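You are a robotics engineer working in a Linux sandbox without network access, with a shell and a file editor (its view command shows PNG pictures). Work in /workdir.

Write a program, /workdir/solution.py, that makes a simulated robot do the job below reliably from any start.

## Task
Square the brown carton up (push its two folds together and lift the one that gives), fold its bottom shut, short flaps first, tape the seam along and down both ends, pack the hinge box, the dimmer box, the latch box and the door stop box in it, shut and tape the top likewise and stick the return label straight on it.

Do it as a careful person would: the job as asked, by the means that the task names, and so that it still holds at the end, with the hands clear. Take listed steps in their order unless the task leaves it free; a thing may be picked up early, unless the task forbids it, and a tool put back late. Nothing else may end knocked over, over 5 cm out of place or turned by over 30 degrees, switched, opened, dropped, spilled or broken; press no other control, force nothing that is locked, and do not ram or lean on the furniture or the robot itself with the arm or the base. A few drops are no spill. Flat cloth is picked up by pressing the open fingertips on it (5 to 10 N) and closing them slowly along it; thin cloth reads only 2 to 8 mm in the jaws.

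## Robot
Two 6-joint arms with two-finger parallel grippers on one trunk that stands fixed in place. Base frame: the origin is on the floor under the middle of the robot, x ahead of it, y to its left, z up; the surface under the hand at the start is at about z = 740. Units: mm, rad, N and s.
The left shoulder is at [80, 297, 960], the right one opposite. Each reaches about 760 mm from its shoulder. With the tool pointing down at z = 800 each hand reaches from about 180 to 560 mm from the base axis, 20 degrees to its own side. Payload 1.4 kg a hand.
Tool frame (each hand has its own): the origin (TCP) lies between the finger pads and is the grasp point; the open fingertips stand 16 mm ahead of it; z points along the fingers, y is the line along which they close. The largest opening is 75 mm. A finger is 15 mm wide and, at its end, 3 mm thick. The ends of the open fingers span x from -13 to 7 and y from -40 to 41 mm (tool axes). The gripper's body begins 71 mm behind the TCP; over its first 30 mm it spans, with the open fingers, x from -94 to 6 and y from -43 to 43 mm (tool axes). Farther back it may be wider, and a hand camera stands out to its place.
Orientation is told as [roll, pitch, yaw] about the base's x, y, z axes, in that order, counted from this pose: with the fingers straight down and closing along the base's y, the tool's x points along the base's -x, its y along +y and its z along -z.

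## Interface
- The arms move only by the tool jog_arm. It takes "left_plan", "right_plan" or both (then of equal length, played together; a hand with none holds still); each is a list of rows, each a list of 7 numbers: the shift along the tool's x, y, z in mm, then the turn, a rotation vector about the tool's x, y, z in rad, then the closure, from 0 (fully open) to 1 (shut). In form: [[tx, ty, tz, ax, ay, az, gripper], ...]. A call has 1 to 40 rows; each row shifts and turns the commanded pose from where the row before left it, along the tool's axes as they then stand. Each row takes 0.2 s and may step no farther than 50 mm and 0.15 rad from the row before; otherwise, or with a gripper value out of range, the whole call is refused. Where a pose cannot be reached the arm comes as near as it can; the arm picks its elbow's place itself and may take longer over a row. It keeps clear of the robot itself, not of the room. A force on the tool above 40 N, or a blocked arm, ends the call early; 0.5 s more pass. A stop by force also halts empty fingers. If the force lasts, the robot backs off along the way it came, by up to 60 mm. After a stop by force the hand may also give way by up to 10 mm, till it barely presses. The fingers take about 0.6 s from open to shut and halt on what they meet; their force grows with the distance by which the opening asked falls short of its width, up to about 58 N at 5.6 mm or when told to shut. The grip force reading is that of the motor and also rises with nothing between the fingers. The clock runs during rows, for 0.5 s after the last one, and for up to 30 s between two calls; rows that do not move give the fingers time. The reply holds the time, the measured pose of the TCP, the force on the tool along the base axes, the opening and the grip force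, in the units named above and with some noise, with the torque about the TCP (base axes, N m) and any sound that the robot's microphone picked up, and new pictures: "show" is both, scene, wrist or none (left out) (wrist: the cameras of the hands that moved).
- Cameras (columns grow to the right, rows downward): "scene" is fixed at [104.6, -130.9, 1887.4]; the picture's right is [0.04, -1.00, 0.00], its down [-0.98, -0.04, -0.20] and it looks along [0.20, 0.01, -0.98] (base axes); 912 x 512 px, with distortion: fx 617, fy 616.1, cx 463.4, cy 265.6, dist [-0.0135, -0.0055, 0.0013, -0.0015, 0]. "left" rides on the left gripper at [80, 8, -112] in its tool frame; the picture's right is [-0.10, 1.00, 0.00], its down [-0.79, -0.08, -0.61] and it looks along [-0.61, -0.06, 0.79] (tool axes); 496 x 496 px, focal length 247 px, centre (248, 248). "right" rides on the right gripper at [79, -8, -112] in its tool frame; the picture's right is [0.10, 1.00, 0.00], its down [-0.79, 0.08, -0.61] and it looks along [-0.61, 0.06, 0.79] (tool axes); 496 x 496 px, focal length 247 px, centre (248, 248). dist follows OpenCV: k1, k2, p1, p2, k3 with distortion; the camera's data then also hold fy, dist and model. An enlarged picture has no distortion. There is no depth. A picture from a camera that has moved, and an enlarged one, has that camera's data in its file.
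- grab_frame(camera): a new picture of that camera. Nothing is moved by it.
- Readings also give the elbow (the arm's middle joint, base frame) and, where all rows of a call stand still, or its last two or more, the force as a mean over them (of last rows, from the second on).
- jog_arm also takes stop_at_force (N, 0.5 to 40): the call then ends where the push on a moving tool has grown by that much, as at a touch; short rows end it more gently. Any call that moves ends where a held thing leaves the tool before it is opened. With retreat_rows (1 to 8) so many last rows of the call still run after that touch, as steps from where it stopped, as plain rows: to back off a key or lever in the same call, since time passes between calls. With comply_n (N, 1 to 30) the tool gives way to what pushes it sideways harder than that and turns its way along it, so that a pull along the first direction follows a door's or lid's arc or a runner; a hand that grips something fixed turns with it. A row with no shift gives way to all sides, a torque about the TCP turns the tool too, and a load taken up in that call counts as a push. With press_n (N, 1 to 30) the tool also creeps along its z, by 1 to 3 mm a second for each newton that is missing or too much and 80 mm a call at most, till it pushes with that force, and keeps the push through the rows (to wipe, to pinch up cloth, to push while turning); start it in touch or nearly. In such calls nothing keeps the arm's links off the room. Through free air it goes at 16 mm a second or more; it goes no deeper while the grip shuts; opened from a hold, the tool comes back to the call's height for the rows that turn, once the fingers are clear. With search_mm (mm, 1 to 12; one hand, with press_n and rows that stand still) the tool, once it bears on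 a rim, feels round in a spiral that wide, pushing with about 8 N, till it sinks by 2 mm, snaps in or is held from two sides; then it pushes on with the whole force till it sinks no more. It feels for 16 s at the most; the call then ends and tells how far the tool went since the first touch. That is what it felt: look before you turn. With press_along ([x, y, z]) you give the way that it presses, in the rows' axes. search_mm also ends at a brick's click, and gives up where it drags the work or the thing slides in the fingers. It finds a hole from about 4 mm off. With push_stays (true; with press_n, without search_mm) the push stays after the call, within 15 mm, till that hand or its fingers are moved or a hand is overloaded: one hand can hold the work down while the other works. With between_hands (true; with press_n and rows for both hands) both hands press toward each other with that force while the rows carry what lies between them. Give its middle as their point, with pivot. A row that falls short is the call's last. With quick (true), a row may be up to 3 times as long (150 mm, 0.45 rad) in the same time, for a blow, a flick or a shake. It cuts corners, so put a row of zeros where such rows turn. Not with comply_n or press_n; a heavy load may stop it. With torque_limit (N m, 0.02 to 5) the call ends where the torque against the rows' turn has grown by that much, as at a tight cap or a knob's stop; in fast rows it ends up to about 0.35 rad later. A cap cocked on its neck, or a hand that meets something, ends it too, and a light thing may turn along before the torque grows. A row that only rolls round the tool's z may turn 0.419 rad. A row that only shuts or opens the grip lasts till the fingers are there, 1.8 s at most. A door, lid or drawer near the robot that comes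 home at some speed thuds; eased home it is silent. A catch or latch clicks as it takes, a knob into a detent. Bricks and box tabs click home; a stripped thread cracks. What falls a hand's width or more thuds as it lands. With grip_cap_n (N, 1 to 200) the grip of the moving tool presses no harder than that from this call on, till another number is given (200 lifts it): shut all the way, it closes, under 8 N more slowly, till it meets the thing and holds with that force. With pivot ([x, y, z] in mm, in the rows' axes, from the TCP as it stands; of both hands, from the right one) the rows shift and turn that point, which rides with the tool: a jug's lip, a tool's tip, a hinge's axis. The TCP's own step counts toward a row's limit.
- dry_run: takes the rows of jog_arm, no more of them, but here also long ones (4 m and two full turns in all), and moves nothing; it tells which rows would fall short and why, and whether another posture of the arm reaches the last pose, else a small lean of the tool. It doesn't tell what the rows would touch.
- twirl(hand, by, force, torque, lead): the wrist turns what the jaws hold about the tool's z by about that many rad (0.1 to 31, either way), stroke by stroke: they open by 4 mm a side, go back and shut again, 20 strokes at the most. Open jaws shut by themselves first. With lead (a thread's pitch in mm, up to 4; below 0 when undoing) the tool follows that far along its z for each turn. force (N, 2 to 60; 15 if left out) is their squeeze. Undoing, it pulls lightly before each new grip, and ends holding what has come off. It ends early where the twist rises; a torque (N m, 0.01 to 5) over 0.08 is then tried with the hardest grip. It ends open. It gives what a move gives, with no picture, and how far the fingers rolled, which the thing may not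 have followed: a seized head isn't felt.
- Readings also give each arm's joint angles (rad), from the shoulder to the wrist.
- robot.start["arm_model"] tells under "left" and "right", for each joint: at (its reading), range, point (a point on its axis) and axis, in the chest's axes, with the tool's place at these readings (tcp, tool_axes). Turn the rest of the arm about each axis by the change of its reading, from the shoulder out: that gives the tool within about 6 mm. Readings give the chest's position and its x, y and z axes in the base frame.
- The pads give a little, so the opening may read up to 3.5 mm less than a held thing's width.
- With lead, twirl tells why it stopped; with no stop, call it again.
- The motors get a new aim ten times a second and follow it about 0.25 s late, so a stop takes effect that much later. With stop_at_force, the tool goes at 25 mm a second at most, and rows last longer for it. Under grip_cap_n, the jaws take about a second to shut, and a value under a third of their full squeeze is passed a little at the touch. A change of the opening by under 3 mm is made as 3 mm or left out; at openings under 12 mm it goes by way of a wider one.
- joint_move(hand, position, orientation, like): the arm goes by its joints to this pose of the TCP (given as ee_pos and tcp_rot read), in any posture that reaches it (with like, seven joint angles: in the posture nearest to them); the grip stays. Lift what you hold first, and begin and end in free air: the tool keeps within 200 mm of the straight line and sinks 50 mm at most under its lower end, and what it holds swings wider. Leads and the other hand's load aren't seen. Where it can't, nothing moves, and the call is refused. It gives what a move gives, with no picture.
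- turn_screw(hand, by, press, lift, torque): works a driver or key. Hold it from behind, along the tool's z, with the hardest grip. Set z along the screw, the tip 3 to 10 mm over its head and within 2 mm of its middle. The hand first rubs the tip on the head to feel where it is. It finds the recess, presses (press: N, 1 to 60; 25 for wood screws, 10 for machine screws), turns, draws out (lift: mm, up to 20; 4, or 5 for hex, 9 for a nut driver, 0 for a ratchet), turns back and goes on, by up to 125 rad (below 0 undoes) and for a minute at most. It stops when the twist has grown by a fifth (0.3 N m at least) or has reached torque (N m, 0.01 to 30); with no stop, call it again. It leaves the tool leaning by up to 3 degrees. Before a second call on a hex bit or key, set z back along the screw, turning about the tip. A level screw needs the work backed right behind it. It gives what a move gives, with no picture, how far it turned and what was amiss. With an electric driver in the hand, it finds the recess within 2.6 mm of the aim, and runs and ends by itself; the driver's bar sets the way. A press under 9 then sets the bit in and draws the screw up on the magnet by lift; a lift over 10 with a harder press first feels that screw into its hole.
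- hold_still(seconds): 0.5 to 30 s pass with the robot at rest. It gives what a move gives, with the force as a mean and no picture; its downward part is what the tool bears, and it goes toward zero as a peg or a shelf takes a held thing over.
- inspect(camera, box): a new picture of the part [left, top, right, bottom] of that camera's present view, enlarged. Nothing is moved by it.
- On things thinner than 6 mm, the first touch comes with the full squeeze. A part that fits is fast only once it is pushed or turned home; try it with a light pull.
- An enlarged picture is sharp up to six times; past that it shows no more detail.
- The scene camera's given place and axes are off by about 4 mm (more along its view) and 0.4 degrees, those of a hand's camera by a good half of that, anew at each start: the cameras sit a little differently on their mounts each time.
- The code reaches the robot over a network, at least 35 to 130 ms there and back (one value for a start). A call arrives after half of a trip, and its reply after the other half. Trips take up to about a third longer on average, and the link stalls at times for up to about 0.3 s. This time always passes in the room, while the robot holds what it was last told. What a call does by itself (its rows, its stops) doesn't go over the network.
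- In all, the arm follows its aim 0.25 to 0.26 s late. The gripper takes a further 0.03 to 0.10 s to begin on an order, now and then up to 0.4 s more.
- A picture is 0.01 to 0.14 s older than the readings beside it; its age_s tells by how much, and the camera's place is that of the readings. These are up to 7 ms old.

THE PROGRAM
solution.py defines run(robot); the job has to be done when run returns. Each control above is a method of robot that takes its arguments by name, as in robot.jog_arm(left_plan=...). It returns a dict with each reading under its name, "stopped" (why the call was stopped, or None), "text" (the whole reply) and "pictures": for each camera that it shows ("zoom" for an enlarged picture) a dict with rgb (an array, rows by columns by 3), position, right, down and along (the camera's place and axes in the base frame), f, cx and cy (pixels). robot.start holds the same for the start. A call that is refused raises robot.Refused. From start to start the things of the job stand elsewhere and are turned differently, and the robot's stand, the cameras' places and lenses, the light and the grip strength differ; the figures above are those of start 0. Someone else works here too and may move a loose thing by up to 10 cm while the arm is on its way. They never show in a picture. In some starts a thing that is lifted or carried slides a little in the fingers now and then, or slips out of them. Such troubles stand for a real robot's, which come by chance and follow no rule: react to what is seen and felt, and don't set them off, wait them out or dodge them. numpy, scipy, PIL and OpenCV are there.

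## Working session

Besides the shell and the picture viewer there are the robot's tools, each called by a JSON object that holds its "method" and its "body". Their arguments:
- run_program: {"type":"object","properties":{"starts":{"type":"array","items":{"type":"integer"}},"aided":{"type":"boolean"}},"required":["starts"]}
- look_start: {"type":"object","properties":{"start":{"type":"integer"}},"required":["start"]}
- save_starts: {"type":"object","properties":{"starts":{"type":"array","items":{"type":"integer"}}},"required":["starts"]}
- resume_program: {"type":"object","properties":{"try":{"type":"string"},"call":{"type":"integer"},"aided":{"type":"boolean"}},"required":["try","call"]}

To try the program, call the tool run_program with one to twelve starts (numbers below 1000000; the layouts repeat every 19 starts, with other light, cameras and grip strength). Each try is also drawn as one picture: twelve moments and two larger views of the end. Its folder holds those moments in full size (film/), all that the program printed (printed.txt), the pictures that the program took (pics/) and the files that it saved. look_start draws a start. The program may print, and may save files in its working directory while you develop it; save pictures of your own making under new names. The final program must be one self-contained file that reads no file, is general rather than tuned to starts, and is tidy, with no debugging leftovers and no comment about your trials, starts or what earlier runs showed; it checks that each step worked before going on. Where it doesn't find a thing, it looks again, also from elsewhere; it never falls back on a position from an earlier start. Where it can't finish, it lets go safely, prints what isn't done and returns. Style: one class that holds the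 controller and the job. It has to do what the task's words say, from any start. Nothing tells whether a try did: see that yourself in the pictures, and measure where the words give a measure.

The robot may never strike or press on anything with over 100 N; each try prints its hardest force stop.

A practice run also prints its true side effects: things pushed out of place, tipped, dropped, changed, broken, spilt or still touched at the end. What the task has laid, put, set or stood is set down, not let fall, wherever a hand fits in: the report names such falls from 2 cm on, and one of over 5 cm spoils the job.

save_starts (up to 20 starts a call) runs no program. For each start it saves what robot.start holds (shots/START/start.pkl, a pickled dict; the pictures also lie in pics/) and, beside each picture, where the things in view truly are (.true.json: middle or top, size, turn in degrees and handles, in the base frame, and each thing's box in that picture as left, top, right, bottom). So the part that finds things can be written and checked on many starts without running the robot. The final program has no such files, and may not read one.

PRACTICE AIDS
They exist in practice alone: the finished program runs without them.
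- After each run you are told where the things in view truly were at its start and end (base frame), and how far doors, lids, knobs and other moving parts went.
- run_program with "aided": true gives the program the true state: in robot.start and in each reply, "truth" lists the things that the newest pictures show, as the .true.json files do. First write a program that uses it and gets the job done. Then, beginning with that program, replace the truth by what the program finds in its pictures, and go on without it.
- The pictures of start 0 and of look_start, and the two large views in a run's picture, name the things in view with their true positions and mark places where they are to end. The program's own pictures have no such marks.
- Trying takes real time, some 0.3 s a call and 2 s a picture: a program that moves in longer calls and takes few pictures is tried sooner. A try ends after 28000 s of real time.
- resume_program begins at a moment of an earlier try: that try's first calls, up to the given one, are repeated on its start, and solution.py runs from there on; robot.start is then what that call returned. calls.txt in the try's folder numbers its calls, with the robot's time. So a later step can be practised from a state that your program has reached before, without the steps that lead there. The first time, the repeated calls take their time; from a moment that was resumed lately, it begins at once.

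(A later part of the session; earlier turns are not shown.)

```bash
cd /workdir && cat src/22_seeing.py; cat dev/notes.sh dev/ke.py
```

```text
    # ---- seeing

    def views_of(self, point, radius, cameras=("scene", "left", "right")):
        """Enlarged pictures round a point, from those cameras that have it in view."""
        views = []
        for camera in cameras:
            whole = self.scene if camera == "scene" else self.lens[camera]
            if camera != "scene":
                whole.pose = self.at(camera) @ self.mount[camera]
            middle = whole.project(point)
            if whole.inside(middle, -40):
                half = radius * whole.f[0] / max(radius, (point - whole.pose.p) @ whole.pose.R[:, 2])
                box = np.r_[np.maximum(middle - half, 0), np.minimum(middle + half, whole.size)]
                views.append(self.look(camera, box if (box[2:] - box[:2]).max() < 0.85 * whole.size[0] else None))
        return views

    def screened(self, views, *without):
        """The views, knowing what the arms and the known things hide in them."""
        for view in views:
            if view.balls is None:
                arms = {h: arm_balls(h, inverse(h, read)[0] + self.offset[h], width) for h, (read, width) in view.hands.items()}
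                view.balls = np.vstack([*arms.values(), *[chain(arms[h][-1], (70, 300 * SIDE[h], 940, 55), 4) for h in HANDS]])
            view.grey = self.grey.get(view.name)
        return [view.screen(self.blocks("table", *without)) for view in views]

    def learn_grey(self, views):
        """The colour of the table in each camera."""
        table = table_grid(np.arange(260, 620, 12), np.arange(-460, 500, 12))
        for name in ("scene",) + HANDS:
            found = np.vstack([v.sample(v.sees(table)[0], v.rgb)[v.sees(table)[1]] for v in self.screened(views) if v.name == name])
            self.grey[name] = np.median(found[np.ptp(found, axis=1) < 0.3 * found.max(1)], 0)

    @staticmethod
    def hints(views, colour, height, across, near, within):
        """Places where the cameras agree on a patch of a colour, at some height and of some size."""
        steps = np.arange(-within, within + 1, 8)
        grid = table_grid(near[0] + steps[abs(steps) < 560], near[1] + steps) + height * UP
        like, count = 0.0, 0.7
        for view in views:
            pixels, seen = view.sees(grid)
            like, count = like + seen * view.sample(pixels, view.likeness(colour)), count + seen
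        heat = cv2.GaussianBlur(like / count, (0, 0), across / 28) - 0.7 * cv2.GaussianBlur(like / count, (0, 0), across / 10)
        peaks = heat == cv2.dilate(heat, np.ones((across // 8 | 1,) * 2))
        return grid[peaks][np.argsort(-heat[peaks])[:3], :2]

    def search(self, name, views, near=(400, 0), within=760):
        """Fit a thing to the views, near where it was (within 0) or farther round. It is noted if they bear it out."""
        views, found = self.screened(views, name), []

        def spot(x):
            return spot_at(*x) + 2 * Carton.BOARD * self.in_carton(x) * UP

        for shape in SHAPES[name] if within else [self.shape[name]]:
            if within:
                seeds = [(*place, yaw) for place in self.hints(views, *shape.patch, near, within) for yaw in shape.yaws]
            else:
                seeds = [(*near[:2], self.spots[name].yaw())]
            found.append((*fit(views, lambda x: shape.parts(spot(x)), seeds, (40, 40, 30), max(30, shape.patch[2] / 3)), shape))
            if found[-1][1] > 0.5:
                break
        x, score, shape = max(found, key=lambda f: f[1])
        self.note("search", name, within, x, score * 100)
        if name in BOXES and name in self.spots:
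            x[2] = self.spots[name].yaw() + wrap(x[2] - self.spots[name].yaw(), 180)
        if score > (0.28 if within else 0.36):
            self.put(name, spot(x), shape)
            return True
        return False

    def put(self, name, spot, shape=None):
        self.spots[name], self.shape[name] = spot, shape or self.shape[name]
        if name == "carton":
            self.carton = Carton(spot, None, 2)
        else:
            self.things[name] = self.shape[name].blocks(spot)

    def look_round(self, point, radius):
        """Pictures of a place from several sides, taken with the hands that are free."""
        views, free = [], [h for h in HANDS if self.held[h] is None and not self.aim(h).push.any()]
        for turn in (25, 0):
            for hand in free:
                self.watch(hand, point, turn)
            views += self.views_of(point, radius)
        return views

    def find(self, name):
        """Look for a thing where it was last seen, then round about, then from elsewhere. Tells how far it has moved."""
        was, radius = self.spots[name], 80 + self.shape[name].patch[2]
        self.need(self.search(name, self.views_of(was.p, radius), was.p, 0) or self.search(name, self.views_of(was.p, radius + 120), was.p, 160)
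                  or self.search(name, self.look_round(was.p, 600)), "the %s is not to be seen" % name)
        return self.spots[name].off(was, radius / 3)

    def find_all(self, views):
        self.learn_grey(views)
        for name in SHAPES:
            for y in (0, -300, 300, None):
                if self.search(name, views):
                    break
                self.need(y is not None, "the %s is not to be seen" % name)
                views += self.look_round(vec(450, y, TABLE), 600)
        self.homes = dict(self.spots)
        self.find_table(views)

    def find_table(self, views):
        """The table's outline, as far as things stand on it or it is seen bare to their left."""
        corners = np.vstack([b.corners() for b in self.blocks("table", "trunk")])
        grid = table_grid(np.arange(corners[:, 0].min() + 40, 660, 10), np.arange(300, corners[:, 1].max() + 110, 10))
        votes = np.zeros(grid.shape[:2])
        for view in self.screened(views):
            pixels, seen = view.sees(grid)
            shade = np.log((view.sample(pixels, cv2.blur(view.rgb, (3, 3))) + 1.0) / view.grey)
            votes += seen * np.where((np.ptp(shade, axis=2) < 0.15) & (abs(shade.mean(2)) < 0.5), 1, -1.5)
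        self.table = cv2.convexHull(np.float32(np.vstack([corners, grid[cv2.erode(votes, np.ones((5, 5))) > 0]])[:, :2]))

    def find_carton(self, views=None):
        """Measure where the carton is, how square, and which of the guesses holds. Tells how far it has moved."""
        def measure(guess, ring):
            here = vec(*guess.spot.p[:2], guess.spot.yaw(), guess.square)
            loose = 15 if guess.square > 10 and max(*guess.upper, *guess.lower) < 70 else 0.2
            seeds = [here + (x, y, 0, 0) for x, y in product(60 * np.arange(-ring, ring + 1), repeat=2)]
            x, score = fit(views, lambda x: guess.moved(spot_at(*x[:3]), x[3]).blocks(), seeds, (40, 40, 20, loose))
            self.note("carton", ring, x, score * 100)
            return guess.moved(spot_at(*x[:3]), max(x[3], 2)), score - 0.04 * (guess is not was)

        was = self.carton
        for ring in (0, 1, 2):
            views = self.screened(self.look_round(was.pose.p, 380) if ring == 2 else views or self.views_of(was.pose.p, 260), "carton")
            carton, score = max((measure(guess, ring) for guess in [was] + self.guesses), key=lambda found: found[1])
            if score > 0.48 - 0.05 * ring:
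                self.put_carton(carton)
                self.guesses = []
                return carton.spot.off(was.spot, 100)
        raise Failed("the carton is not to be seen")

    def see_carton(self):
        """The carton as it is seen with both hands out of the way."""
        if self.seen_at != self.last["time"]:
            for hand in HANDS:
                self.watch(hand, self.carton.pose.p)
            self.find_carton()
            self.seen_at = self.last["time"]
        return self.carton

    def find_held(self, hand):
        """Measure how a thing sits in the hand."""
        name, tool, hold = self.carried[hand], self.at(hand), self.hold[hand]
        views = self.screened(self.views_of((tool @ hold.inv())(0, 0, 25), 50 + self.shape[name].patch[2]))

        def held(x):
            return hold @ Pose(x[:3], rot(np.radians(x[3:])))

        x, score = fit(views, lambda x: self.shape[name].parts(tool @ held(x).inv()), [(0, 0, 0, 0, pitch, 0) for pitch in (0, -8, 8)],
                       (8, 1.5, 6, 1.5, 8, 1.5), 16)
        self.note("held", x, score * 100)
        self.need(score > 0.25 and self.still_holds(hand), "the %s is not seen in the hand" % name)
        self.carry(hand, name, held(x))
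#!/bin/bash
# notes.sh run from to
awk -v a=$2 -v b=$3 '{n=substr($1,2)+0; if(n>=a&&n<=b) print}' /workdir/runs/$1*/notes.txt | sed -E 's/  +/ /g; s/ P\(0,0,0\)//g'
exec(open('/workdir/dev/lib.py').read())
run,a,b=sys.argv[1],int(sys.argv[2]),int(sys.argv[3])
for l in open(f'/workdir/runs/{run}/k.txt'):
    n,h,s,r,f,t=json.loads(l)
    if a<=n<=b: S,R=forward(h,vec(s)),forward(h,vec(r)); print(n,h[0],I(R(0,0,16)),'e',I(R(0,0,16)-S(0,0,16)),'dq',np.degrees(vec(r)-s),'F',I(f))
```

```bash
cd /workdir && dev/notes.sh 078_start13 108 130 | cut -c1-170; python3 dev/ke.py 078_start13 112 124; dev/notes.sh 078_start11 100 135 | grep "press\|open\|styles"; ls runs/078_start13 runs/078_start13/pics | head -80
```

```text
#112 carton 0 [427.7 52. 3. 29.8] 80.3 |l e(1,0,3) w0 |r e(-1,1,2) w40
#112 carton #112 (428,52,3) sq29 sc80 err(-4,-5,-1,0) (0,0,0,0) (0,0,0,0)
#117 press 29.8 [0 1] 391.8 |l e(0,7,4) P(0,0,-1) w0 |r e(0,-2,1) w40
#118 press 29.8 [1.5 1. ] 373.7 |l e(-2,-4,4) P(0,-1,-1) w0 |r e(-2,5,1) P(0,1,0) w40
#119 open 38.5 359.2 |l e(-2,-4,1) P(0,-2,-1) w0 |r e(-5,10,-3) P(0,2,-1) w40
#120 open 47.3 347.3 |l e(-4,-7,-1) P(0,-2,0) w0 |r e(-4,6,-2) P(0,1,0) w40
#121 open 56.1 333.3 |l e(1,-7,2) P(0,-1,1) w0 |r e(-4,3,-2) P(0,1,0) w40
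#122 open 64.9 321.5 |l e(1,-4,2) P(0,0,1) w0 |r e(-3,3,-1) w40
#123 open 73.7 313.2 |l e(2,0,1) P(0,1,1) w0 |r e(-1,-2,-1) w40
#124 open 82.4 295.7 |l e(3,1,3) P(0,1,1) w0 |r e(-3,-4,-5) P(0,0,-1) w40
#125 open 91.2 276.3 |l e(1,1,0) P(0,1,0) w0 |r e(-2,-4,-7) P(1,0,-2) w40
#126 open 100.0 256.4 |l e(1,1,-1) P(0,1,0) w0 |r e(3,-1,-2) P(2,1,-2) w40
#129 bend 108 |l e(1,-3,-2) w75 |r e(-17,-6,-19) P(0,1,-4) w40
#130 bend 116 |l e(1,-2,-2) w75 |r e(-4,-3,-5) P(1,1,-2) w40
113 l (428,187,750) e (0,0,1) dq [-0.1 -0.1 -0.   0.2 -0.2 -0. ] F (-3,1,3)
113 r (450,-192,839) e (1,0,2) dq [ 0.2 -0.3  0.  -0.   0.3 -0.1] F (0,0,1)
114 l (428,186,750) e (0,0,2) dq [-0.  -0.3 -0.1  0.3 -0.2  0. ] F (0,0,1)
114 r (450,-192,837) e (1,0,2) dq [ 0.2 -0.3 -0.   0.   0.3 -0.1] F (0,0,2)
115 l (428,187,749) e (0,0,2) dq [-0.1 -0.3  0.   0.1 -0.2 -0.1] F (0,1,0)
115 r (450,-192,837) e (1,0,2) dq [ 0.2 -0.4 -0.1  0.1  0.3 -0.1] F (-1,-1,0)
116 l (428,186,742) e (0,-1,3) dq [-0.  -0.5 -0.1  0.6 -0.3  0. ] F (-1,1,3)
116 r (451,-193,831) e (2,0,3) dq [ 0.  -0.3 -0.3  0.2  0.3 -0.2] F (1,2,2)
117 l (428,186,741) e (3,6,7) dq [-1.2 -1.3  0.   0.9 -0.7 -0.1] F (-2,5,6)
117 r (449,-185,829) e (0,-2,1) dq [-0.2 -0.3  0.   0.2  0.  -0.3] F (0,0,0)
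118 l (426,174,742) e (2,1,5) dq [-0.2 -0.9 -0.   0.6 -0.  -0. ] F (-2,1,5)
118 r (446,-178,830) e (0,-2,1) dq [-0.1 -0.3  0.1  0.1  0.1 -0.3] F (0,0,1)
119 l (426,174,742) e (1,4,0) dq [-0.5 -0.2  0.3 -0.4  0.5  0.1] F (0,2,0)
119 r (443,-159,849) e (-1,-1,-4) dq [-0.   0.5 -0.1  0.1  0.1 -0.3] F (-1,-1,-2)
120 l (425,171,747) e (-3,2,-5) dq [0.1 0.5 0.2 0.1 0.6 0.1] F (-1,0,-1)
120 r (443,-145,869) e (-1,-1,-3) dq [-0.1  0.4  0.1 -0.1 -0.2 -0.4] F (1,-1,-4)
121 l (429,171,757) e (-2,0,-3) dq [ 0.3  0.4  0.1 -0.   0.4  0.1] F (0,0,-1)
121 r (442,-128,885) e (-2,-1,-4) dq [-0.2  0.2  0.5 -0.2 -0.4 -0.3] F (3,-1,-2)
122 l (429,171,756) e (-2,0,-3) dq [-0.   0.4  0.2 -0.2 -0.3 -0.1] F (0,-1,-1)
122 r (442,-108,899) e (-2,0,-2) dq [-0.1  0.1  0.3  0.  -0.5 -0.4] F (4,0,-2)
123 l (430,172,755) e (-1,-1,-1) dq [ 0.1  0.2  0.1 -0.2 -0.1  0.3] F (0,1,0)
123 r (442,-94,908) e (-1,-1,0) dq [-0.2 -0.2  0.2  0.  -0.5 -0.2] F (-1,-1,0)
124 l (432,171,757) e (2,-1,2) dq [ 0.2 -0.2 -0.2  0.1  0.2  0.3] F (-1,0,3)
124 r (440,-76,909) e (0,-1,0) dq [-0.1 -0.4  0.7 -0.8 -0.2 -0.1] F (-2,-2,0)
#100 open 82.5 299.5 |l e(1,2,-1) P(1,-4,0) w0 |r e(1,-2,1) P(-1,1,-3) w41
#101 open 91.3 278.2 |l e(2,1,-1) P(1,-4,0) w0 |r e(1,0,1) P(-1,1,-4) w40
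#102 open 100.0 254.0 |l e(-2,-2,0) P(1,-4,1) w0 |r e(-3,-1,0) P(-1,1,-4) w40
runs/078_start13:
calls.txt
ck_c071.pk
ck_c076.pk
ck_c104.pk
ck_c109.pk
ck_c137.pk
ck_c142.pk
ck_c170.pk
ck_c175.pk
ck_c204.pk
ck_c209.pk
ck_c234.pk
ck_c239.pk
ck_c266.pk
ck_cal.pk
ck_found.pk
ck_g033.pk
ck_g055.pk
film
film.png
k.txt
log.txt
n068.png
notes.txt
pics
printed.txt
solution.py
t003.pk
t004.pk
t006.pk
t007.pk
t009.pk
t010.pk
t012.pk
t013.pk
t015.pk
t016.pk
t018.pk
t019.pk
t021.pk
t022.pk
t023.pk
t025.pk
t026.pk
t027.pk
t034.pk
t035.pk
t036.pk
t044.pk
t045.pk
t046.pk
t048.pk
t049.pk
t050.pk
t056.pk
t057.pk
t058.pk
t066.pk
t067.pk
t068.pk
t069.pk
t072.pk
t073.pk
t074.pk
t077.pk
t078.pk
t079.pk
t105.pk
t106.pk
t107.pk
t110.pk
t111.pk
t112.pk
t138.pk
t139.pk
t140.pk
t143.pk
t144.pk
t145.pk
```

```bash
cd /workdir && dev/notes.sh 078_start15 70 200 | cut -c1-170
```

```text
#72 press 28.3 [0 1] 393.0 |l e(1,8,4) P(0,0,-1) w0 |r e(-1,-1,1) w40
#73 press 28.3 [1.5 1. ] 384.6 |l e(1,8,5) P(0,-1,-1) w0 |r e(-1,8,4) P(0,1,0) w40
#74 open 37.3 356.6 |l e(-4,-7,0) P(0,-2,-1) w0 |r e(-5,11,-2) P(0,2,-1) w40
#75 open 46.2 346.7 |l e(-5,-9,-3) P(0,-2,0) w0 |r e(-2,8,-2) P(0,1,0) w40
#76 open 55.2 334.4 |l e(0,-6,2) P(0,-1,1) w0 |r e(-2,5,-1) P(0,1,1) w40
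#77 open 64.2 321.7 |l e(-1,-4,1) P(0,-1,1) w0 |r e(-2,3,-3) P(-1,0,1) w40
#78 open 73.1 313.0 |l e(4,3,3) P(0,0,1) w0 |r e(-3,0,-5) P(-1,0,1) w40
#79 open 82.1 292.0 |l e(3,1,5) w0 |r e(-6,-1,-8) P(-1,0,0) w40
#80 open 91.0 277.3 |l e(5,4,4) P(0,0,-1) w0 |r e(-4,-3,-6) P(0,0,-1) w40
#81 open 100.0 258.2 |l e(5,4,3) P(0,-1,-2) w0 |r e(2,-2,0) P(1,0,-1) w40
#84 bend 108 |l e(-1,1,0) w75 |r e(-18,-6,-24) P(0,1,-4) w40
#85 bend 116 |l e(-1,1,0) w75 |r e(-1,-3,-2) P(1,0,-1) w40
#86 bend 124 |l e(-1,1,0) w75 |r e(2,0,3) P(1,0,0) w40
#87 bend 131 |l e(-1,1,0) w75 |r e(2,2,4) P(1,0,0) w40
#88 bend 136 |l e(-1,1,0) w75 |r e(1,0,1) P(1,1,-1) w40
#89 bend 137 |l e(-1,1,0) w75 |r e(-4,-1,-6) P(1,1,-2) w40
#96 carton 0 [504.8 19.9 1.3 91.5] -8.1 |l e(-2,0,-1) w75 |r e(1,0,-2) w75
#96 carton 0 [503.9 96.6 -0.9 9.2] 82.0 |l e(-2,0,-1) w75 |r e(1,0,-2) w75
#96 carton 0 [504.9 22. 1.1 49.6] -8.8 |l e(-2,0,-1) w75 |r e(1,0,-2) w75
#96 carton 0 [504. 96.8 -0.9 9.2] 82.4 |l e(-2,0,-1) w75 |r e(1,0,-2) w75
#96 carton #96 (504,97,-1) sq9 sc82 err(-8,-3,0,-1) (0,0,0,0) (0,0,0,0)
#96 styles {'left': ((-18, 25, 28, 0), np.float64(7.5714983751565335)), 'right': ((-18, 35, -4, 0), np.float64(9.777071186683703))} |l e(-2,0,-1) w75 |r e(1,0,-2) w75
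#101 carton 0 [505.1 95.7 -1. 9.2] 75.5 |l e(-1,1,2) w0 |r e(0,0,0) w0
#101 carton #101 (505,96,-1) sq9 sc75 err(-7,-4,0,-1) (0,0,0,0) (0,0,0,0)
#105 press 2 [0 1] 413.8 |l e(0,8,2) P(0,0,-1) w0 |r e(-2,-2,-1) w0
#106 press 2 [8 1] 403.4 |l e(-1,4,3) P(0,-8,-1) w0 |r e(0,4,1) P(0,8,0) w0
#107 press 4 [8] 403.0 |l e(0,3,-2) P(0,-8,0) w0 |r e(0,4,-2) P(0,8,0) w0
#108 press 4 [8] 403.0 |l e(0,3,-2) P(0,-8,0) w0 |r e(0,4,-2) P(0,8,0) w0
#109 press 10 [8] 399.6 |l e(0,3,-2) P(0,-8,0) w0 |r e(1,6,0) P(0,8,0) w0
#110 press 10 [15] 392.5 |l e(-3,0,-1) P(0,-15,0) w0 |r e(7,11,6) P(0,15,-1) w0
#111 press 13 [20] 375.1 |l e(-17,-5,-4) P(0,-20,0) w0 |r e(42,31,42) P(0,20,-1) w0
#112 open 18 367.3 |l e(-21,-8,-7) P(0,-16,0) w0 |r e(53,40,51) P(0,16,-2) w0
#112 TROUBLE the right hand was held back |l e(-21,-8,-7) P(0,-16,0) w0 |r e(53,40,51) P(0,16,-2) w0 lw=44 (516,101,745) -80.0
#121 carton 0 [505.7 115.4 10. 9.4] 52.5 |l e(1,1,0) w74 |r e(1,3,-2) w75
#121 carton 0 [504.1 122.2 10.5 2.1] 23.6 |l e(1,1,0) w74 |r e(1,3,-2) w75
#121 carton 0 [507. 107.5 9.5 15.7] 82.9 |l e(1,1,0) w74 |r e(1,3,-2) w75
#121 carton #121 (507,107,9) sq15 sc82 err(-7,-2,0,-1) (0,0,0,0) (0,0,0,0)
#121 styles {'left': ((34, 25, 28, 0), 15.0), 'right': ((34, 35, 24, 40.0), np.float64(7.107999079854161))} |l e(1,1,0) w74 |r e(1,3,-2) w75
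#126 carton 0 [506. 108.3 9.4 16.6] 77.6 |l e(-3,1,2) w0 |r e(-2,1,0) w40
#126 carton #126 (506,108,9) sq16 sc77 err(-9,-1,0,0) (0,0,0,0) (0,0,0,0)
#132 press 16.6 [0 1] 398.9 |l e(0,7,3) P(0,0,-1) w0 |r e(0,0,1) w40
#133 press 16.6 [1.5 1. ] 380.4 |l e(-1,-2,3) P(0,-1,-1) w0 |r e(-4,9,2) P(0,1,0) w40
#134 open 27.0 349.5 |l e(-3,-12,2) P(1,-4,-1) w0 |r e(-13,22,-5) P(-1,4,-1) w40
#135 open 37.5 340.0 |l e(-1,-11,2) P(1,-3,-1) w0 |r e(-10,22,-4) P(0,4,-1) w40
#136 open 47.9 338.7 |l e(0,-8,1) P(0,-1,0) w0 |r e(-6,11,-5) P(0,2,-1) w40
#137 open 58.3 337.3 |l e(1,-1,1) P(0,0,1) w0 |r e(-1,1,-2) w40
#138 open 68.7 325.8 |l e(0,3,1) P(0,1,1) w0 |r e(2,-2,-2) P(0,-1,0) w40
#139 open 79.2 305.6 |l e(2,3,3) P(0,1,0) w0 |r e(-2,-6,-5) P(0,-1,0) w40
#140 open 89.6 284.3 |l e(3,5,1) P(0,0,-1) w0 |r e(-4,-6,-7) P(0,-1,-1) w40
#141 open 100.0 257.7 |l e(1,3,1) P(0,0,-1) w0 |r e(0,-4,-3) P(1,0,-1) w40
#144 bend 108 |l e(2,0,0) w75 |r e(-17,-3,-22) P(0,1,-4) w40
#145 bend 116 |l e(2,0,0) w75 |r e(-5,-1,-6) P(1,0,-1) w40
#146 bend 124 |l e(2,0,0) w75 |r e(3,1,4) P(1,0,0) w40
#147 bend 131 |l e(2,0,0) w75 |r e(3,0,6) P(1,0,0) w40
#148 bend 136 |l e(2,0,0) w75 |r e(1,0,0) P(1,0,-1) w40
#149 bend 137 |l e(2,0,0) w75 |r e(-3,-2,-5) P(1,0,-2) w40
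#155 carton 0 [525.1 6. 10. 96. ] -8.7 |l e(2,0,1) w75 |r e(-2,2,-2) w75
#155 carton 0 [510.7 96.6 7.5 6.8] 83.2 |l e(2,0,1) w75 |r e(-2,2,-2) w75
#155 carton 0 [522.4 20.1 9.2 40.8] 4.8 |l e(2,0,1) w75 |r e(-2,2,-2) w75
#155 carton 0 [510.7 96.9 7.6 6.7] 83.7 |l e(2,0,1) w75 |r e(-2,2,-2) w75
#155 carton #155 (511,97,8) sq6 sc83 err(-8,-1,0,-1) (0,0,0,0) (0,0,0,0)
#155 styles {'left': ((-30, 25, 28, 0), np.float64(14.80902618814899)), 'right': ((-30, 35, -4, 0), np.float64(-10.81443987400634))} |l e(2,0,1) w75 |r e(-2,2,-2) w75
#155 TROUBLE there is no room at the carton's folds |l e(2,0,1) w75 |r e(-2,2,-2) w75 lw=7 (518,99,742) -82.0
#164 carton 0 [510.3 95.7 7.6 6.7] 82.6 |l e(0,1,2) w75 |r e(-2,1,0) w75
#164 carton #164 (510,96,8) sq6 sc82 err(-8,-2,0,-1) (0,0,0,0) (0,0,0,0)
#164 styles {'left': ((-30, 25, 28, 0), 15.0), 'right': ((-30, 35, -4, 0), np.float64(-11.758992006537213))} |l e(0,1,2) w75 |r e(-2,1,0) w75
#164 TROUBLE there is no room at the carton's folds |l e(0,1,2) w75 |r e(-2,1,0) w75 lw=7 (518,99,742) -82.0
#173 carton 0 [509.9 95.4 7.6 6.6] 82.5 |l e(0,1,0) w75 |r e(-1,1,-1) w75
#173 carton #173 (510,95,8) sq6 sc82 err(-8,-3,-1,-1) (0,0,0,0) (0,0,0,0)
```

```bash
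cd /workdir && cat src/10_motion.py; dev/notes.sh 078_start11 88 103 | cut -c1-150
```

```text
class Job:
    """The controller of the two arms and the packing job."""

    def __init__(self, robot):
        self.robot = robot
        self.last = robot.start
        self.offset = {h: np.zeros(6) for h in HANDS}
        self.lens_error = {c: Pose() for c in HANDS + ("scene",)}
        self.scene = View("scene", robot.start["pictures"]["scene"])
        self.lens = {h: View(h, robot.start["pictures"][h]) for h in HANDS}
        self.mount = {h: self.read(h).inv() @ self.lens[h].told for h in HANDS}
        self.sent = {h: self.read(h) for h in HANDS}
        self.goal = dict(self.sent)
        self.load = {h: None for h in HANDS}
        self.grip = {h: 0.0 for h in HANDS}
        self.held = {h: None for h in HANDS}
        self.carried = {h: None for h in HANDS}
        self.hold = {}
        self.extra = {h: np.zeros(3) for h in HANDS}
        self.point = {h: vec(0, 0, 16) for h in HANDS}
        self.things, self.spots, self.shape, self.grey, self.homes = {}, {}, {}, {}, {}
        self.carton, self.guesses, self.seen_at = None, [], None

    def call(self, control, **arguments):
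        try:
            return getattr(self.robot, control)(**arguments)
        except self.robot.Refused as refusal:
            raise Failed("the robot refused a call (%s)" % refusal)

    # ---- poses: "read" is what the motors tell, all others are corrected by the joint offsets

    def read(self, hand):
        return Pose(self.last[hand + "_ee_pos"], Rotation.from_euler("xyz", self.last[hand + "_tcp_rot"]).as_matrix() @ DOWN)

    def corrected(self, hand, pose):
        return forward(hand, inverse(hand, pose)[0] + self.offset[hand])

    def at(self, hand):
        return self.corrected(hand, self.read(hand))

    def aim(self, hand):
        return self.goal[hand]

    def give(self, hand, pose):
        """How far the soft joints yield to the pose's push and to the weight in the hand."""
        push = pose.push
        if self.load[hand] is not None:
            weight, middle = self.load[hand]
            push = push + pose.pushing((0, 0, weight), pose(middle)).push
        return jacobian(hand, inverse(hand, pose)[0]).T @ push / STIFFNESS if push.any() else np.zeros(6)

    def spring(self, hand, point):
        """The arm's stiffness (N/mm, a matrix) at a point that rides with the tool."""
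        pose = self.aim(hand)
        J = vec([pose.pushing(f, point).push for f in np.eye(3)]) @ jacobian(hand, inverse(hand, pose)[0])
        return np.linalg.inv(1000 * (J / STIFFNESS) @ J.T + 0.3 * np.eye(3))

    def room(self, hand, pose):
        """Least distance to a joint limit (degrees) or to the end of the reach (mm)."""
        q, room = inverse(hand, pose)
        q = q - self.offset[hand]
        return min(room + 3 * (room > 3), np.degrees(np.minimum(q - LIMITS[:, 0], LIMITS[:, 1] - q)).min())

    def force(self, hand):
        return vec(self.last[hand + "_force"])

    def width(self, hand):
        return float(self.last[hand + "_grip_width"])

    # ---- motion

    def row(self, hand, pose, closure):
        """The row that leads from the pose last sent to this one."""
        self.goal[hand], self.grip[hand] = pose, closure
        q = inverse(hand, pose)[0] - self.offset[hand] + self.give(hand, pose)
        step = self.sent[hand].inv() @ forward(hand, np.clip(q, LIMITS[:, 0] + 0.005, LIMITS[:, 1] - 0.005))
        shift, turn = step.p, log(step.R)
        scale = 1 / max(1.0, norm(shift) / 49.5, norm(turn) / 0.149)
        self.sent[hand] = self.sent[hand] @ Pose(shift * scale, rot(turn * scale))
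        return [round(float(v), 6) for v in np.r_[shift * scale, turn * scale, closure]]

    def play(self, plans, **options):
        """Play lists of (pose, closure), one a row. Returns False if the motion was stopped or fell short."""
        count, first = max(len(plan) for plan in plans.values()), 0
        while first < count:
            rows, passed = {hand: [] for hand in plans}, {hand: [] for hand in plans}
            for (hand, plan), i in product(plans.items(), range(first, min(count, first + 40))):
                rows[hand].append(self.row(hand, *plan[min(i, len(plan) - 1)]))
                passed[hand].append((self.sent[hand], self.goal[hand]))
            self.last = self.call("jog_arm", **{hand + "_plan": rows[hand] for hand in plans}, **options)
            short = dict(re.findall(r"(left|right) hand out of reach[^:]*: row (\d+)", self.last["text"]))
            if not self.last["stopped"] and not short:
                first += 40
                continue
            stopped = self.last["stopped"] or ""
            pressing = {h: self.goal[h] for h in HANDS if h not in plans and self.goal[h].push.any()}
            for hand in HANDS:
                if stopped or hand in short:
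                    self.sent[hand], self.goal[hand] = self.read(hand), self.at(hand)
                elif hand in plans:
                    self.sent[hand], self.goal[hand] = passed[hand][int(short[OTHER[hand]]) - 1]
            self.need(not stopped or "held thing left" in stopped, "a hand met too much resistance")
            if stopped and pressing:
                self.move(**pressing)
            slip = re.search(r"row (\d+).*held thing left", stopped)
            if not slip or any(self.held[hand] is not None for hand in plans):
                return False
            first += max(1, int(slip[1]))  # card that yields between the fingers is no lost load
        return True

    def move(self, left=None, right=None, speed=150.0, spin=35.0, grip=None, rest=0, joints=False, **options):
        """Move through poses on straight lines (or by the joints), at mm/s and degrees/s."""
        ways = {h: w if isinstance(w, list) else [w] for h, w in (("left", left), ("right", right)) if w is not None}
        now = {h: self.aim(h) for h in ways}
        closure = {h: self.grip[h] if grip is None else grip.get(h, self.grip[h]) if isinstance(grip, dict) else grip for h in ways}
        plans = {h: [] for h in ways}
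        for i in range(max(len(w) for w in ways.values())):
            goal = {h: w[min(i, len(w) - 1)] for h, w in ways.items()}
            seconds = 0.0
            for h in ways:
                probe = [self.between(h, now[h], goal[h], t, joints) for t in np.linspace(0, 1, 7 if joints else 2)]
                seconds = max(seconds, norm(goal[h].push[:3] - now[h].push[:3]) / 10)
                for a, b in zip(probe, probe[1:]):
                    part = max(norm(b.p - a.p) / speed, np.degrees(norm(log(a.R.T @ b.R))) / spin)
                    seconds = max(seconds, part * (len(probe) - 1))
            count = max(1, int(np.ceil(seconds / 0.2 - 0.05)))
            for h in ways:
                plans[h] += [(self.between(h, now[h], goal[h], k / count, joints), closure[h]) for k in range(1, count + 1)]
            now = goal
        return self.play({h: plan + plan[-1:] * rest for h, plan in plans.items()}, **options)

    @staticmethod
    def between(hand, a, b, t, joints):
        if not joints:
            return a.toward(b, t)
        pose = forward(hand, (1 - t) * inverse(hand, a)[0] + t * inverse(hand, b)[0])
        return Pose(pose.p, pose.R, a.push + t * (b.push - a.push))

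    def go(self, hand, way, **options):
        return self.move(**{hand: way}, **options)

    def jaws(self, hand, opening, rest=3, **options):
        """Set the opening in mm."""
        return self.go(hand, self.aim(hand), grip=float(np.clip(1 - opening / 75, 0, 1)), rest=rest, **options)

    def settle(self, within=0.8, tries=3, **goals):
        """Move to poses in free air, and take out what the joints' friction leaves over."""
        sent = dict(goals)
        self.move(**sent, speed=60, rest=1)
        for _ in range(tries):
            misses = {h: goals[h].p - self.at(h).p for h in goals}
            if max(norm(m) for m in misses.values()) < within:
                break
            sent = {h: sent[h] + 0.8 * np.clip(misses[h], -8, 8) for h in goals}
            self.move(**sent, speed=60, rest=1)
        return {h: sent[h].p - goals[h].p for h in goals}

    def firm(self, cap=7.0, free=None, **options):
        """One short move in contact. What it falls short by adds to the push of the next, which makes the arms stiff.
        Along a hand's free direction the push stays as given."""
        goals = {h: options.pop(h) for h in HANDS if h in options}
        pushed = {h: Pose(g.p, g.R, g.push + g.pushing(self.extra[h], g(self.point[h])).push) for h, g in goals.items()}
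        done = self.move(**pushed, **{"speed": 60, **options})
        for hand, goal in goals.items():
            point = goal(self.point[hand])
            keep = np.eye(3) - (np.outer(free[hand], free[hand]) if free and hand in free else 0)
            more = keep @ self.spring(hand, point) @ keep @ (point - self.at(hand)(self.point[hand]))
            extra = self.extra[hand] + 0.6 * more
            self.extra[hand] = extra * min(1.0, cap / (norm(extra) + 1e-6))
        return done

    def resting(self, hand):
        """The hand's goal, shifted sideways to where its fingertips have come to rest."""
        aim = self.aim(hand).ahead(0)
        return aim + (self.at(hand)(0, 0, 16) - aim(0, 0, 16)) * (1, 1, 0)

    def ease(self, *hands):
        for hand in hands or HANDS:
            self.extra[hand] = np.zeros(3)

    @staticmethod
    def need(condition, trouble):
        if not condition:
            raise Failed(trouble)

    def on_track(self, *hands, within=18.0):
        for hand in hands:
            point = self.point[hand]
            self.need(norm(self.at(hand)(point) - self.aim(hand)(point)) < within, "the %s hand was held back" % hand)
#93 press 30.1 [0 1] 391.2 |l e(0,9,6) P(0,0,-1) w0 |r e(0,-4,1) w40
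#94 press 30.1 [1.5 1. ] 387.4 |l e(0,9,6) P(0,-1,-1) w0 |r e(-1,0,1) P(0,1,0) w40
#95 open 38.9 377.3 |l e(-2,6,2) P(0,-2,-1) w0 |r e(-1,1,-3) P(0,2,-1) w40
#96 open 47.6 361.5 |l e(-2,1,-4) P(2,-5,-3) w0 |r e(2,3,5) P(-1,2,0) w40
#97 open 56.3 344.9 |l e(-3,0,-4) P(2,-5,-1) w0 |r e(3,4,4) P(-1,3,-1) w40
#98 open 65.1 326.8 |l e(-1,1,-1) P(1,-4,0) w0 |r e(3,6,4) P(-1,2,-2) w41
#99 open 73.8 313.5 |l e(0,1,0) P(1,-4,0) w0 |r e(1,1,2) P(-1,1,-2) w41
#100 open 82.5 299.5 |l e(1,2,-1) P(1,-4,0) w0 |r e(1,-2,1) P(-1,1,-3) w41
#101 open 91.3 278.2 |l e(2,1,-1) P(1,-4,0) w0 |r e(1,0,1) P(-1,1,-4) w40
#102 open 100.0 254.0 |l e(-2,-2,0) P(1,-4,1) w0 |r e(-3,-1,0) P(-1,1,-4) w40
```

```bash
cd /workdir && cat src/00_geometry.py
```

```text
import re
from itertools import product

import cv2
import numpy as np
from scipy import sparse
from scipy.optimize import least_squares
from scipy.spatial.distance import cdist
from scipy.spatial.transform import Rotation

HANDS = ("left", "right")
SIDE = {"left": 1, "right": -1}
OTHER = {"left": "right", "right": "left"}
DOWN = np.diag([-1.0, 1.0, -1.0])
UP = np.array([0.0, 0.0, 1.0])
LIMITS = np.array([[-2.58309, 3.01942], [-1.53589, 2.05949], [0.03491, 3.05433],
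                   [-1.53589, 1.53589], [0.03491, 3.10669], [-2.05949, 2.05949]])
STIFFNESS = np.array([80.0, 80.0, 80.0, 10.5, 10.5, 10.0])  # N m / rad
TABLE = 740.0
FORK = 40.0  # the right hand's opening astride the carton's fold
SHOULDER = np.array([60.0, 300.0, TABLE])  # where the left arm's first axis meets the table's plane


def vec(*v):
    return np.array(v[0] if len(v) == 1 else v, float)


def unit(v):
    v = np.asarray(v, float)
    return v / np.linalg.norm(v, axis=-1, keepdims=True)


def norm(v):
    return np.linalg.norm(v, axis=-1)


def rot(v):
    """Rotation matrix of a rotation vector."""
    return cv2.Rodrigues(np.asarray(v, float))[0]


def log(R):
    return Rotation.from_matrix(R).as_rotvec()


def rx(deg):
    return rot([np.radians(deg), 0, 0])


def ry(deg):
    return rot([0, np.radians(deg), 0])


def rz(deg):
    return rot([0, 0, np.radians(deg)])


def sin(deg):
    return np.sin(np.radians(deg))


def cos(deg):
    return np.cos(np.radians(deg))


def heading(v):
    return np.degrees(np.arctan2(v[1], v[0]))


def wrap(deg, period=360.0):
    return (deg + period / 2) % period - period / 2


def ramp(value, low, high):
    return np.clip((value - low) / (high - low), 0, 1)


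def axes(z, x=None, y=None):
    """Tool axes with z as given and x (or y) as near as can be to the one given."""
    z = unit(z)
    if x is None:
        x = np.cross(y, z)
    x = unit(vec(x) - z * np.dot(x, z))
    return np.column_stack([x, np.cross(z, x), z])


def pointing(bearing, dip, roll=0.0):
    """Tool axes with the fingers toward a bearing, dipped below the level and rolled (0: camera underneath)."""
    return rz(bearing) @ ry(dip - 90) @ DOWN @ rz(roll)


class Pose:
    """A rigid placement: origin p and axes R. As a hand's goal it may hold a push (force, and torque about p)."""

    def __init__(self, p=(0, 0, 0), R=np.eye(3), push=np.zeros(6)):
        self.p, self.R, self.push = vec(p), vec(R), push

    def __call__(self, *points):
        return vec(*points) @ self.R.T + self.p

    def __matmul__(self, other):
        return Pose(self(other.p), self.R @ other.R)

    def __add__(self, shift):
        return Pose(self.p + vec(shift), self.R, self.push)

    def __sub__(self, shift):
        return self + -vec(shift)

    def inv(self):
        return Pose(-self.R.T @ self.p, self.R.T)

    def ahead(self, mm):
        return Pose(self(0, 0, mm), self.R)

    def pushing(self, force, point=None):
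        lever = np.zeros(3) if point is None else (vec(point) - self.p) / 1000
        return Pose(self.p, self.R, np.r_[force, np.cross(lever, force)])

    def toward(self, other, t):
        return Pose(self.p + t * (other.p - self.p), self.R @ rot(t * log(self.R.T @ other.R)),
                    self.push + t * (other.push - self.push))

    def yaw(self):
        return heading(self.R[:, 0])

    def off(self, other, length):
        """How far a thing of some half length lies from another placement."""
        return max(norm(self(x, 0, 0) - other(x, 0, 0)) for x in (-length, length))


def tip_at(point, R):
    """The tool's pose with its fingertips at a point."""
    return Pose(point, R).ahead(-16)


def forward(hand, q):
    """The tool's pose at these joint angles."""
    s = SIDE[hand]
    fore = q[1] + q[2] - np.pi / 2
    pitch = fore + q[3]
    r = 20 + 264 * np.sin(q[1]) + 245 * np.cos(fore) + 60 * np.sin(fore) + 74 * np.cos(pitch)
    z = 264 * np.cos(q[1]) - 245 * np.sin(fore) + 60 * np.cos(fore) - 74 * np.sin(pitch)
    base = rot([0, 0, -s * q[0]])
    R = base @ rot([0, pitch - np.pi / 2, 0]) @ rot([s * (q[4] - np.pi / 2), 0, 0]) @ DOWN @ rot([0, 0, -s * q[5]])
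    return Pose(vec(60, 300 * s, 960) + base @ vec(r, 0, z) + R @ vec(44, 0, 166.25), R)


def inverse(hand, pose):
    """Joint angles for a tool pose, and the least room to a limit in degrees (below 0: out of reach)."""
    s = SIDE[hand]
    d = pose(-44, 0, -166.25) - vec(60, 300 * s, 960)
    azimuth = np.arctan2(d[1], d[0])
    local = rot([0, 0, -azimuth]) @ pose.R
    pitch = np.arctan2(-local[2, 2], local[0, 2])
    pitch += 2 * np.pi * (pitch < -2.0)
    lean = np.arcsin(np.clip(local[1, 2], -1, 1))
    u, v = np.hypot(d[0], d[1]) - 20 - 74 * np.cos(pitch), d[2] + 74 * np.sin(pitch)
    upper, fore, span = 264.0, np.hypot(245, 60), np.hypot(u, v)
    bend = np.arccos(np.clip((span ** 2 - upper ** 2 - fore ** 2) / (2 * upper * fore), -1, 1))
    shoulder = np.arctan2(u, v) - np.arctan2(fore * np.sin(bend), upper + fore * np.cos(bend))
    elbow = bend + np.arctan2(60, 245)
    rest = (rot([0, pitch - np.pi / 2, 0]) @ rot([lean, 0, 0]) @ DOWN).T @ local
    q = vec(-s * azimuth, shoulder, elbow, pitch - shoulder - elbow + np.pi / 2, np.pi / 2 + s * lean,
            -s * np.arctan2(rest[1, 0], rest[0, 0]))
    room = np.degrees(np.minimum(q - LIMITS[:, 0], LIMITS[:, 1] - q)).min()
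    return q, min(room, upper + fore - span)


def jacobian(hand, q):
    """Tool speed (m) and spin for each joint's speed."""
    a = forward(hand, q)
    columns = []
    for step in np.eye(6) * 1e-5:
        b = forward(hand, q + step)
        spin = b.R @ a.R.T
        columns.append(np.r_[(b.p - a.p) / 1000, spin[2, 1], spin[0, 2], spin[1, 0]] / 1e-5)
    return np.column_stack(columns)


class Failed(Exception):
    """A step of the job could not be done."""
```

```bash
cd /workdir && ls runs/078_start13/film runs/078_start13/pics | tr '\n' ' ' | cut -c1-1800; cat dev/v.py; sed -n 108,135p runs/078_start13/calls.txt | cut -c1-100
```

```text
runs/078_start13/film: 00_0s.png 01_20s.png 02_68s.png 03_87s.png 04_105s.png 05_124s.png 06_157s.png 07_186s.png 08_218s.png 09_258s.png 10_322s.png 11_369s.png  runs/078_start13/pics: 000_left.json 000_left.png 000_right.json 000_right.png 000_scene.json 000_scene.png 003_left.json 003_left.png 004_right.json 004_right.png 007_left.json 007_left.png 008_right.json 008_right.png 010_left.json 010_left.png 011_right.json 011_right.png 014_left.json 014_left.png 015_right.json 015_right.png 017_left.json 017_left.png 018_right.json 018_right.png 021_left.json 021_left.png 022_right.json 022_right.png 024_left.json 024_left.png 025_right.json 025_right.png 026_scene.json 026_scene.png 029_zoom.json 029_zoom.png 030_zoom.json 030_zoom.png 031_zoom.json 031_zoom.png 039_zoom.json 039_zoom.png 040_left.json 040_left.png 041_zoom.json 041_zoom.png 051_zoom.json 051_zoom.png 052_zoom.json 052_zoom.png 053_zoom.json 053_zoom.png 055_zoom.json 055_zoom.png 056_left.json 056_left.png 057_zoom.json 057_zoom.png 065_zoom.json 065_zoom.png 066_left.json 066_left.png 067_zoom.json 067_zoom.png 077_zoom.json 077_zoom.png 078_left.json 078_left.png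 079_zoom.json 079_zoom.png 080_zoom.json 080_zoom.png 084_zoom.json 084_zoom.png 085_zoom.json 085_zoom.png 086_zoom.json 086_zoom.png 089_zoom.json 089_zoom.png 090_zoom.json 090_zoom.png 091_zoom.json 091_zoom.png 123_zoom.json 123_zoom.png 124_zoom.json 124_zoom.png 125_zoom.json 125_zoom.png 129_zoom.json 129_zoom.png 130_zoom.json 130_zoom.png 131_zoom.json 131_zoom.png 160_zoom.json 160_zoom.png 161_zoom.json 161_zoom.png 162_zoom.json 162_zoom.png 166_zoom.json 166_zoom.png 167_zoom.json 167_zoom.png 168_zoom.json 168_zoom.png 197_zoom.json 197_zoom.png 198_zoom.json 198_zoom.png 199_zoom.json 199_zoom.png 202_zoom.json 202_zoom.png 2
exec(open('/workdir/dev/lib.py').read())
"""v.py cols width run:n,n,a-b ..."""
ims=[]; W=int(sys.argv[2])
for a in sys.argv[3:]:
    run,ns=a.split(':'); run=run.replace('_','_start'); N=[n for x in ns.split(',') for n in range(int(x.split('-')[0]),int(x.split('-')[-1])+1)]
    for k in viewlist(run):
        if k in N: v=loadview(run,k); f=W/max(v.rgb.shape); im=cv2.resize(v.rgb,None,fx=f,fy=f,interpolation=cv2.INTER_AREA); cv2.putText(im,'%d %s'%(k,v.name),(2,12),0,.45,(255,255,0)); ims.append(im)
tile(ims,int(sys.argv[1]))
108 154.2 s jog_arm
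109 157.0 s jog_arm
110 157.0 s inspect
111 157.1 s inspect
112 157.2 s inspect
113 159.3 s jog_arm
114 160.3 s jog_arm
115 161.2 s jog_arm
116 162.2 s jog_arm
117 163.5 s jog_arm
118 164.7 s jog_arm
119 166.2 s jog_arm
120 167.8 s jog_arm
121 169.3 s jog_arm
122 170.7 s jog_arm
123 172.0 s jog_arm
124 173.4 s jog_arm
125 174.7 s jog_arm
126 176.1 s jog_arm
127 177.2 s jog_arm
128 180.9 s jog_arm
129 181.9 s jog_arm
130 182.8 s jog_arm
131 183.8 s jog_arm
132 184.7 s jog_arm
133 185.7 s jog_arm
134 186.8 s jog_arm
135 190.6 s jog_arm
```

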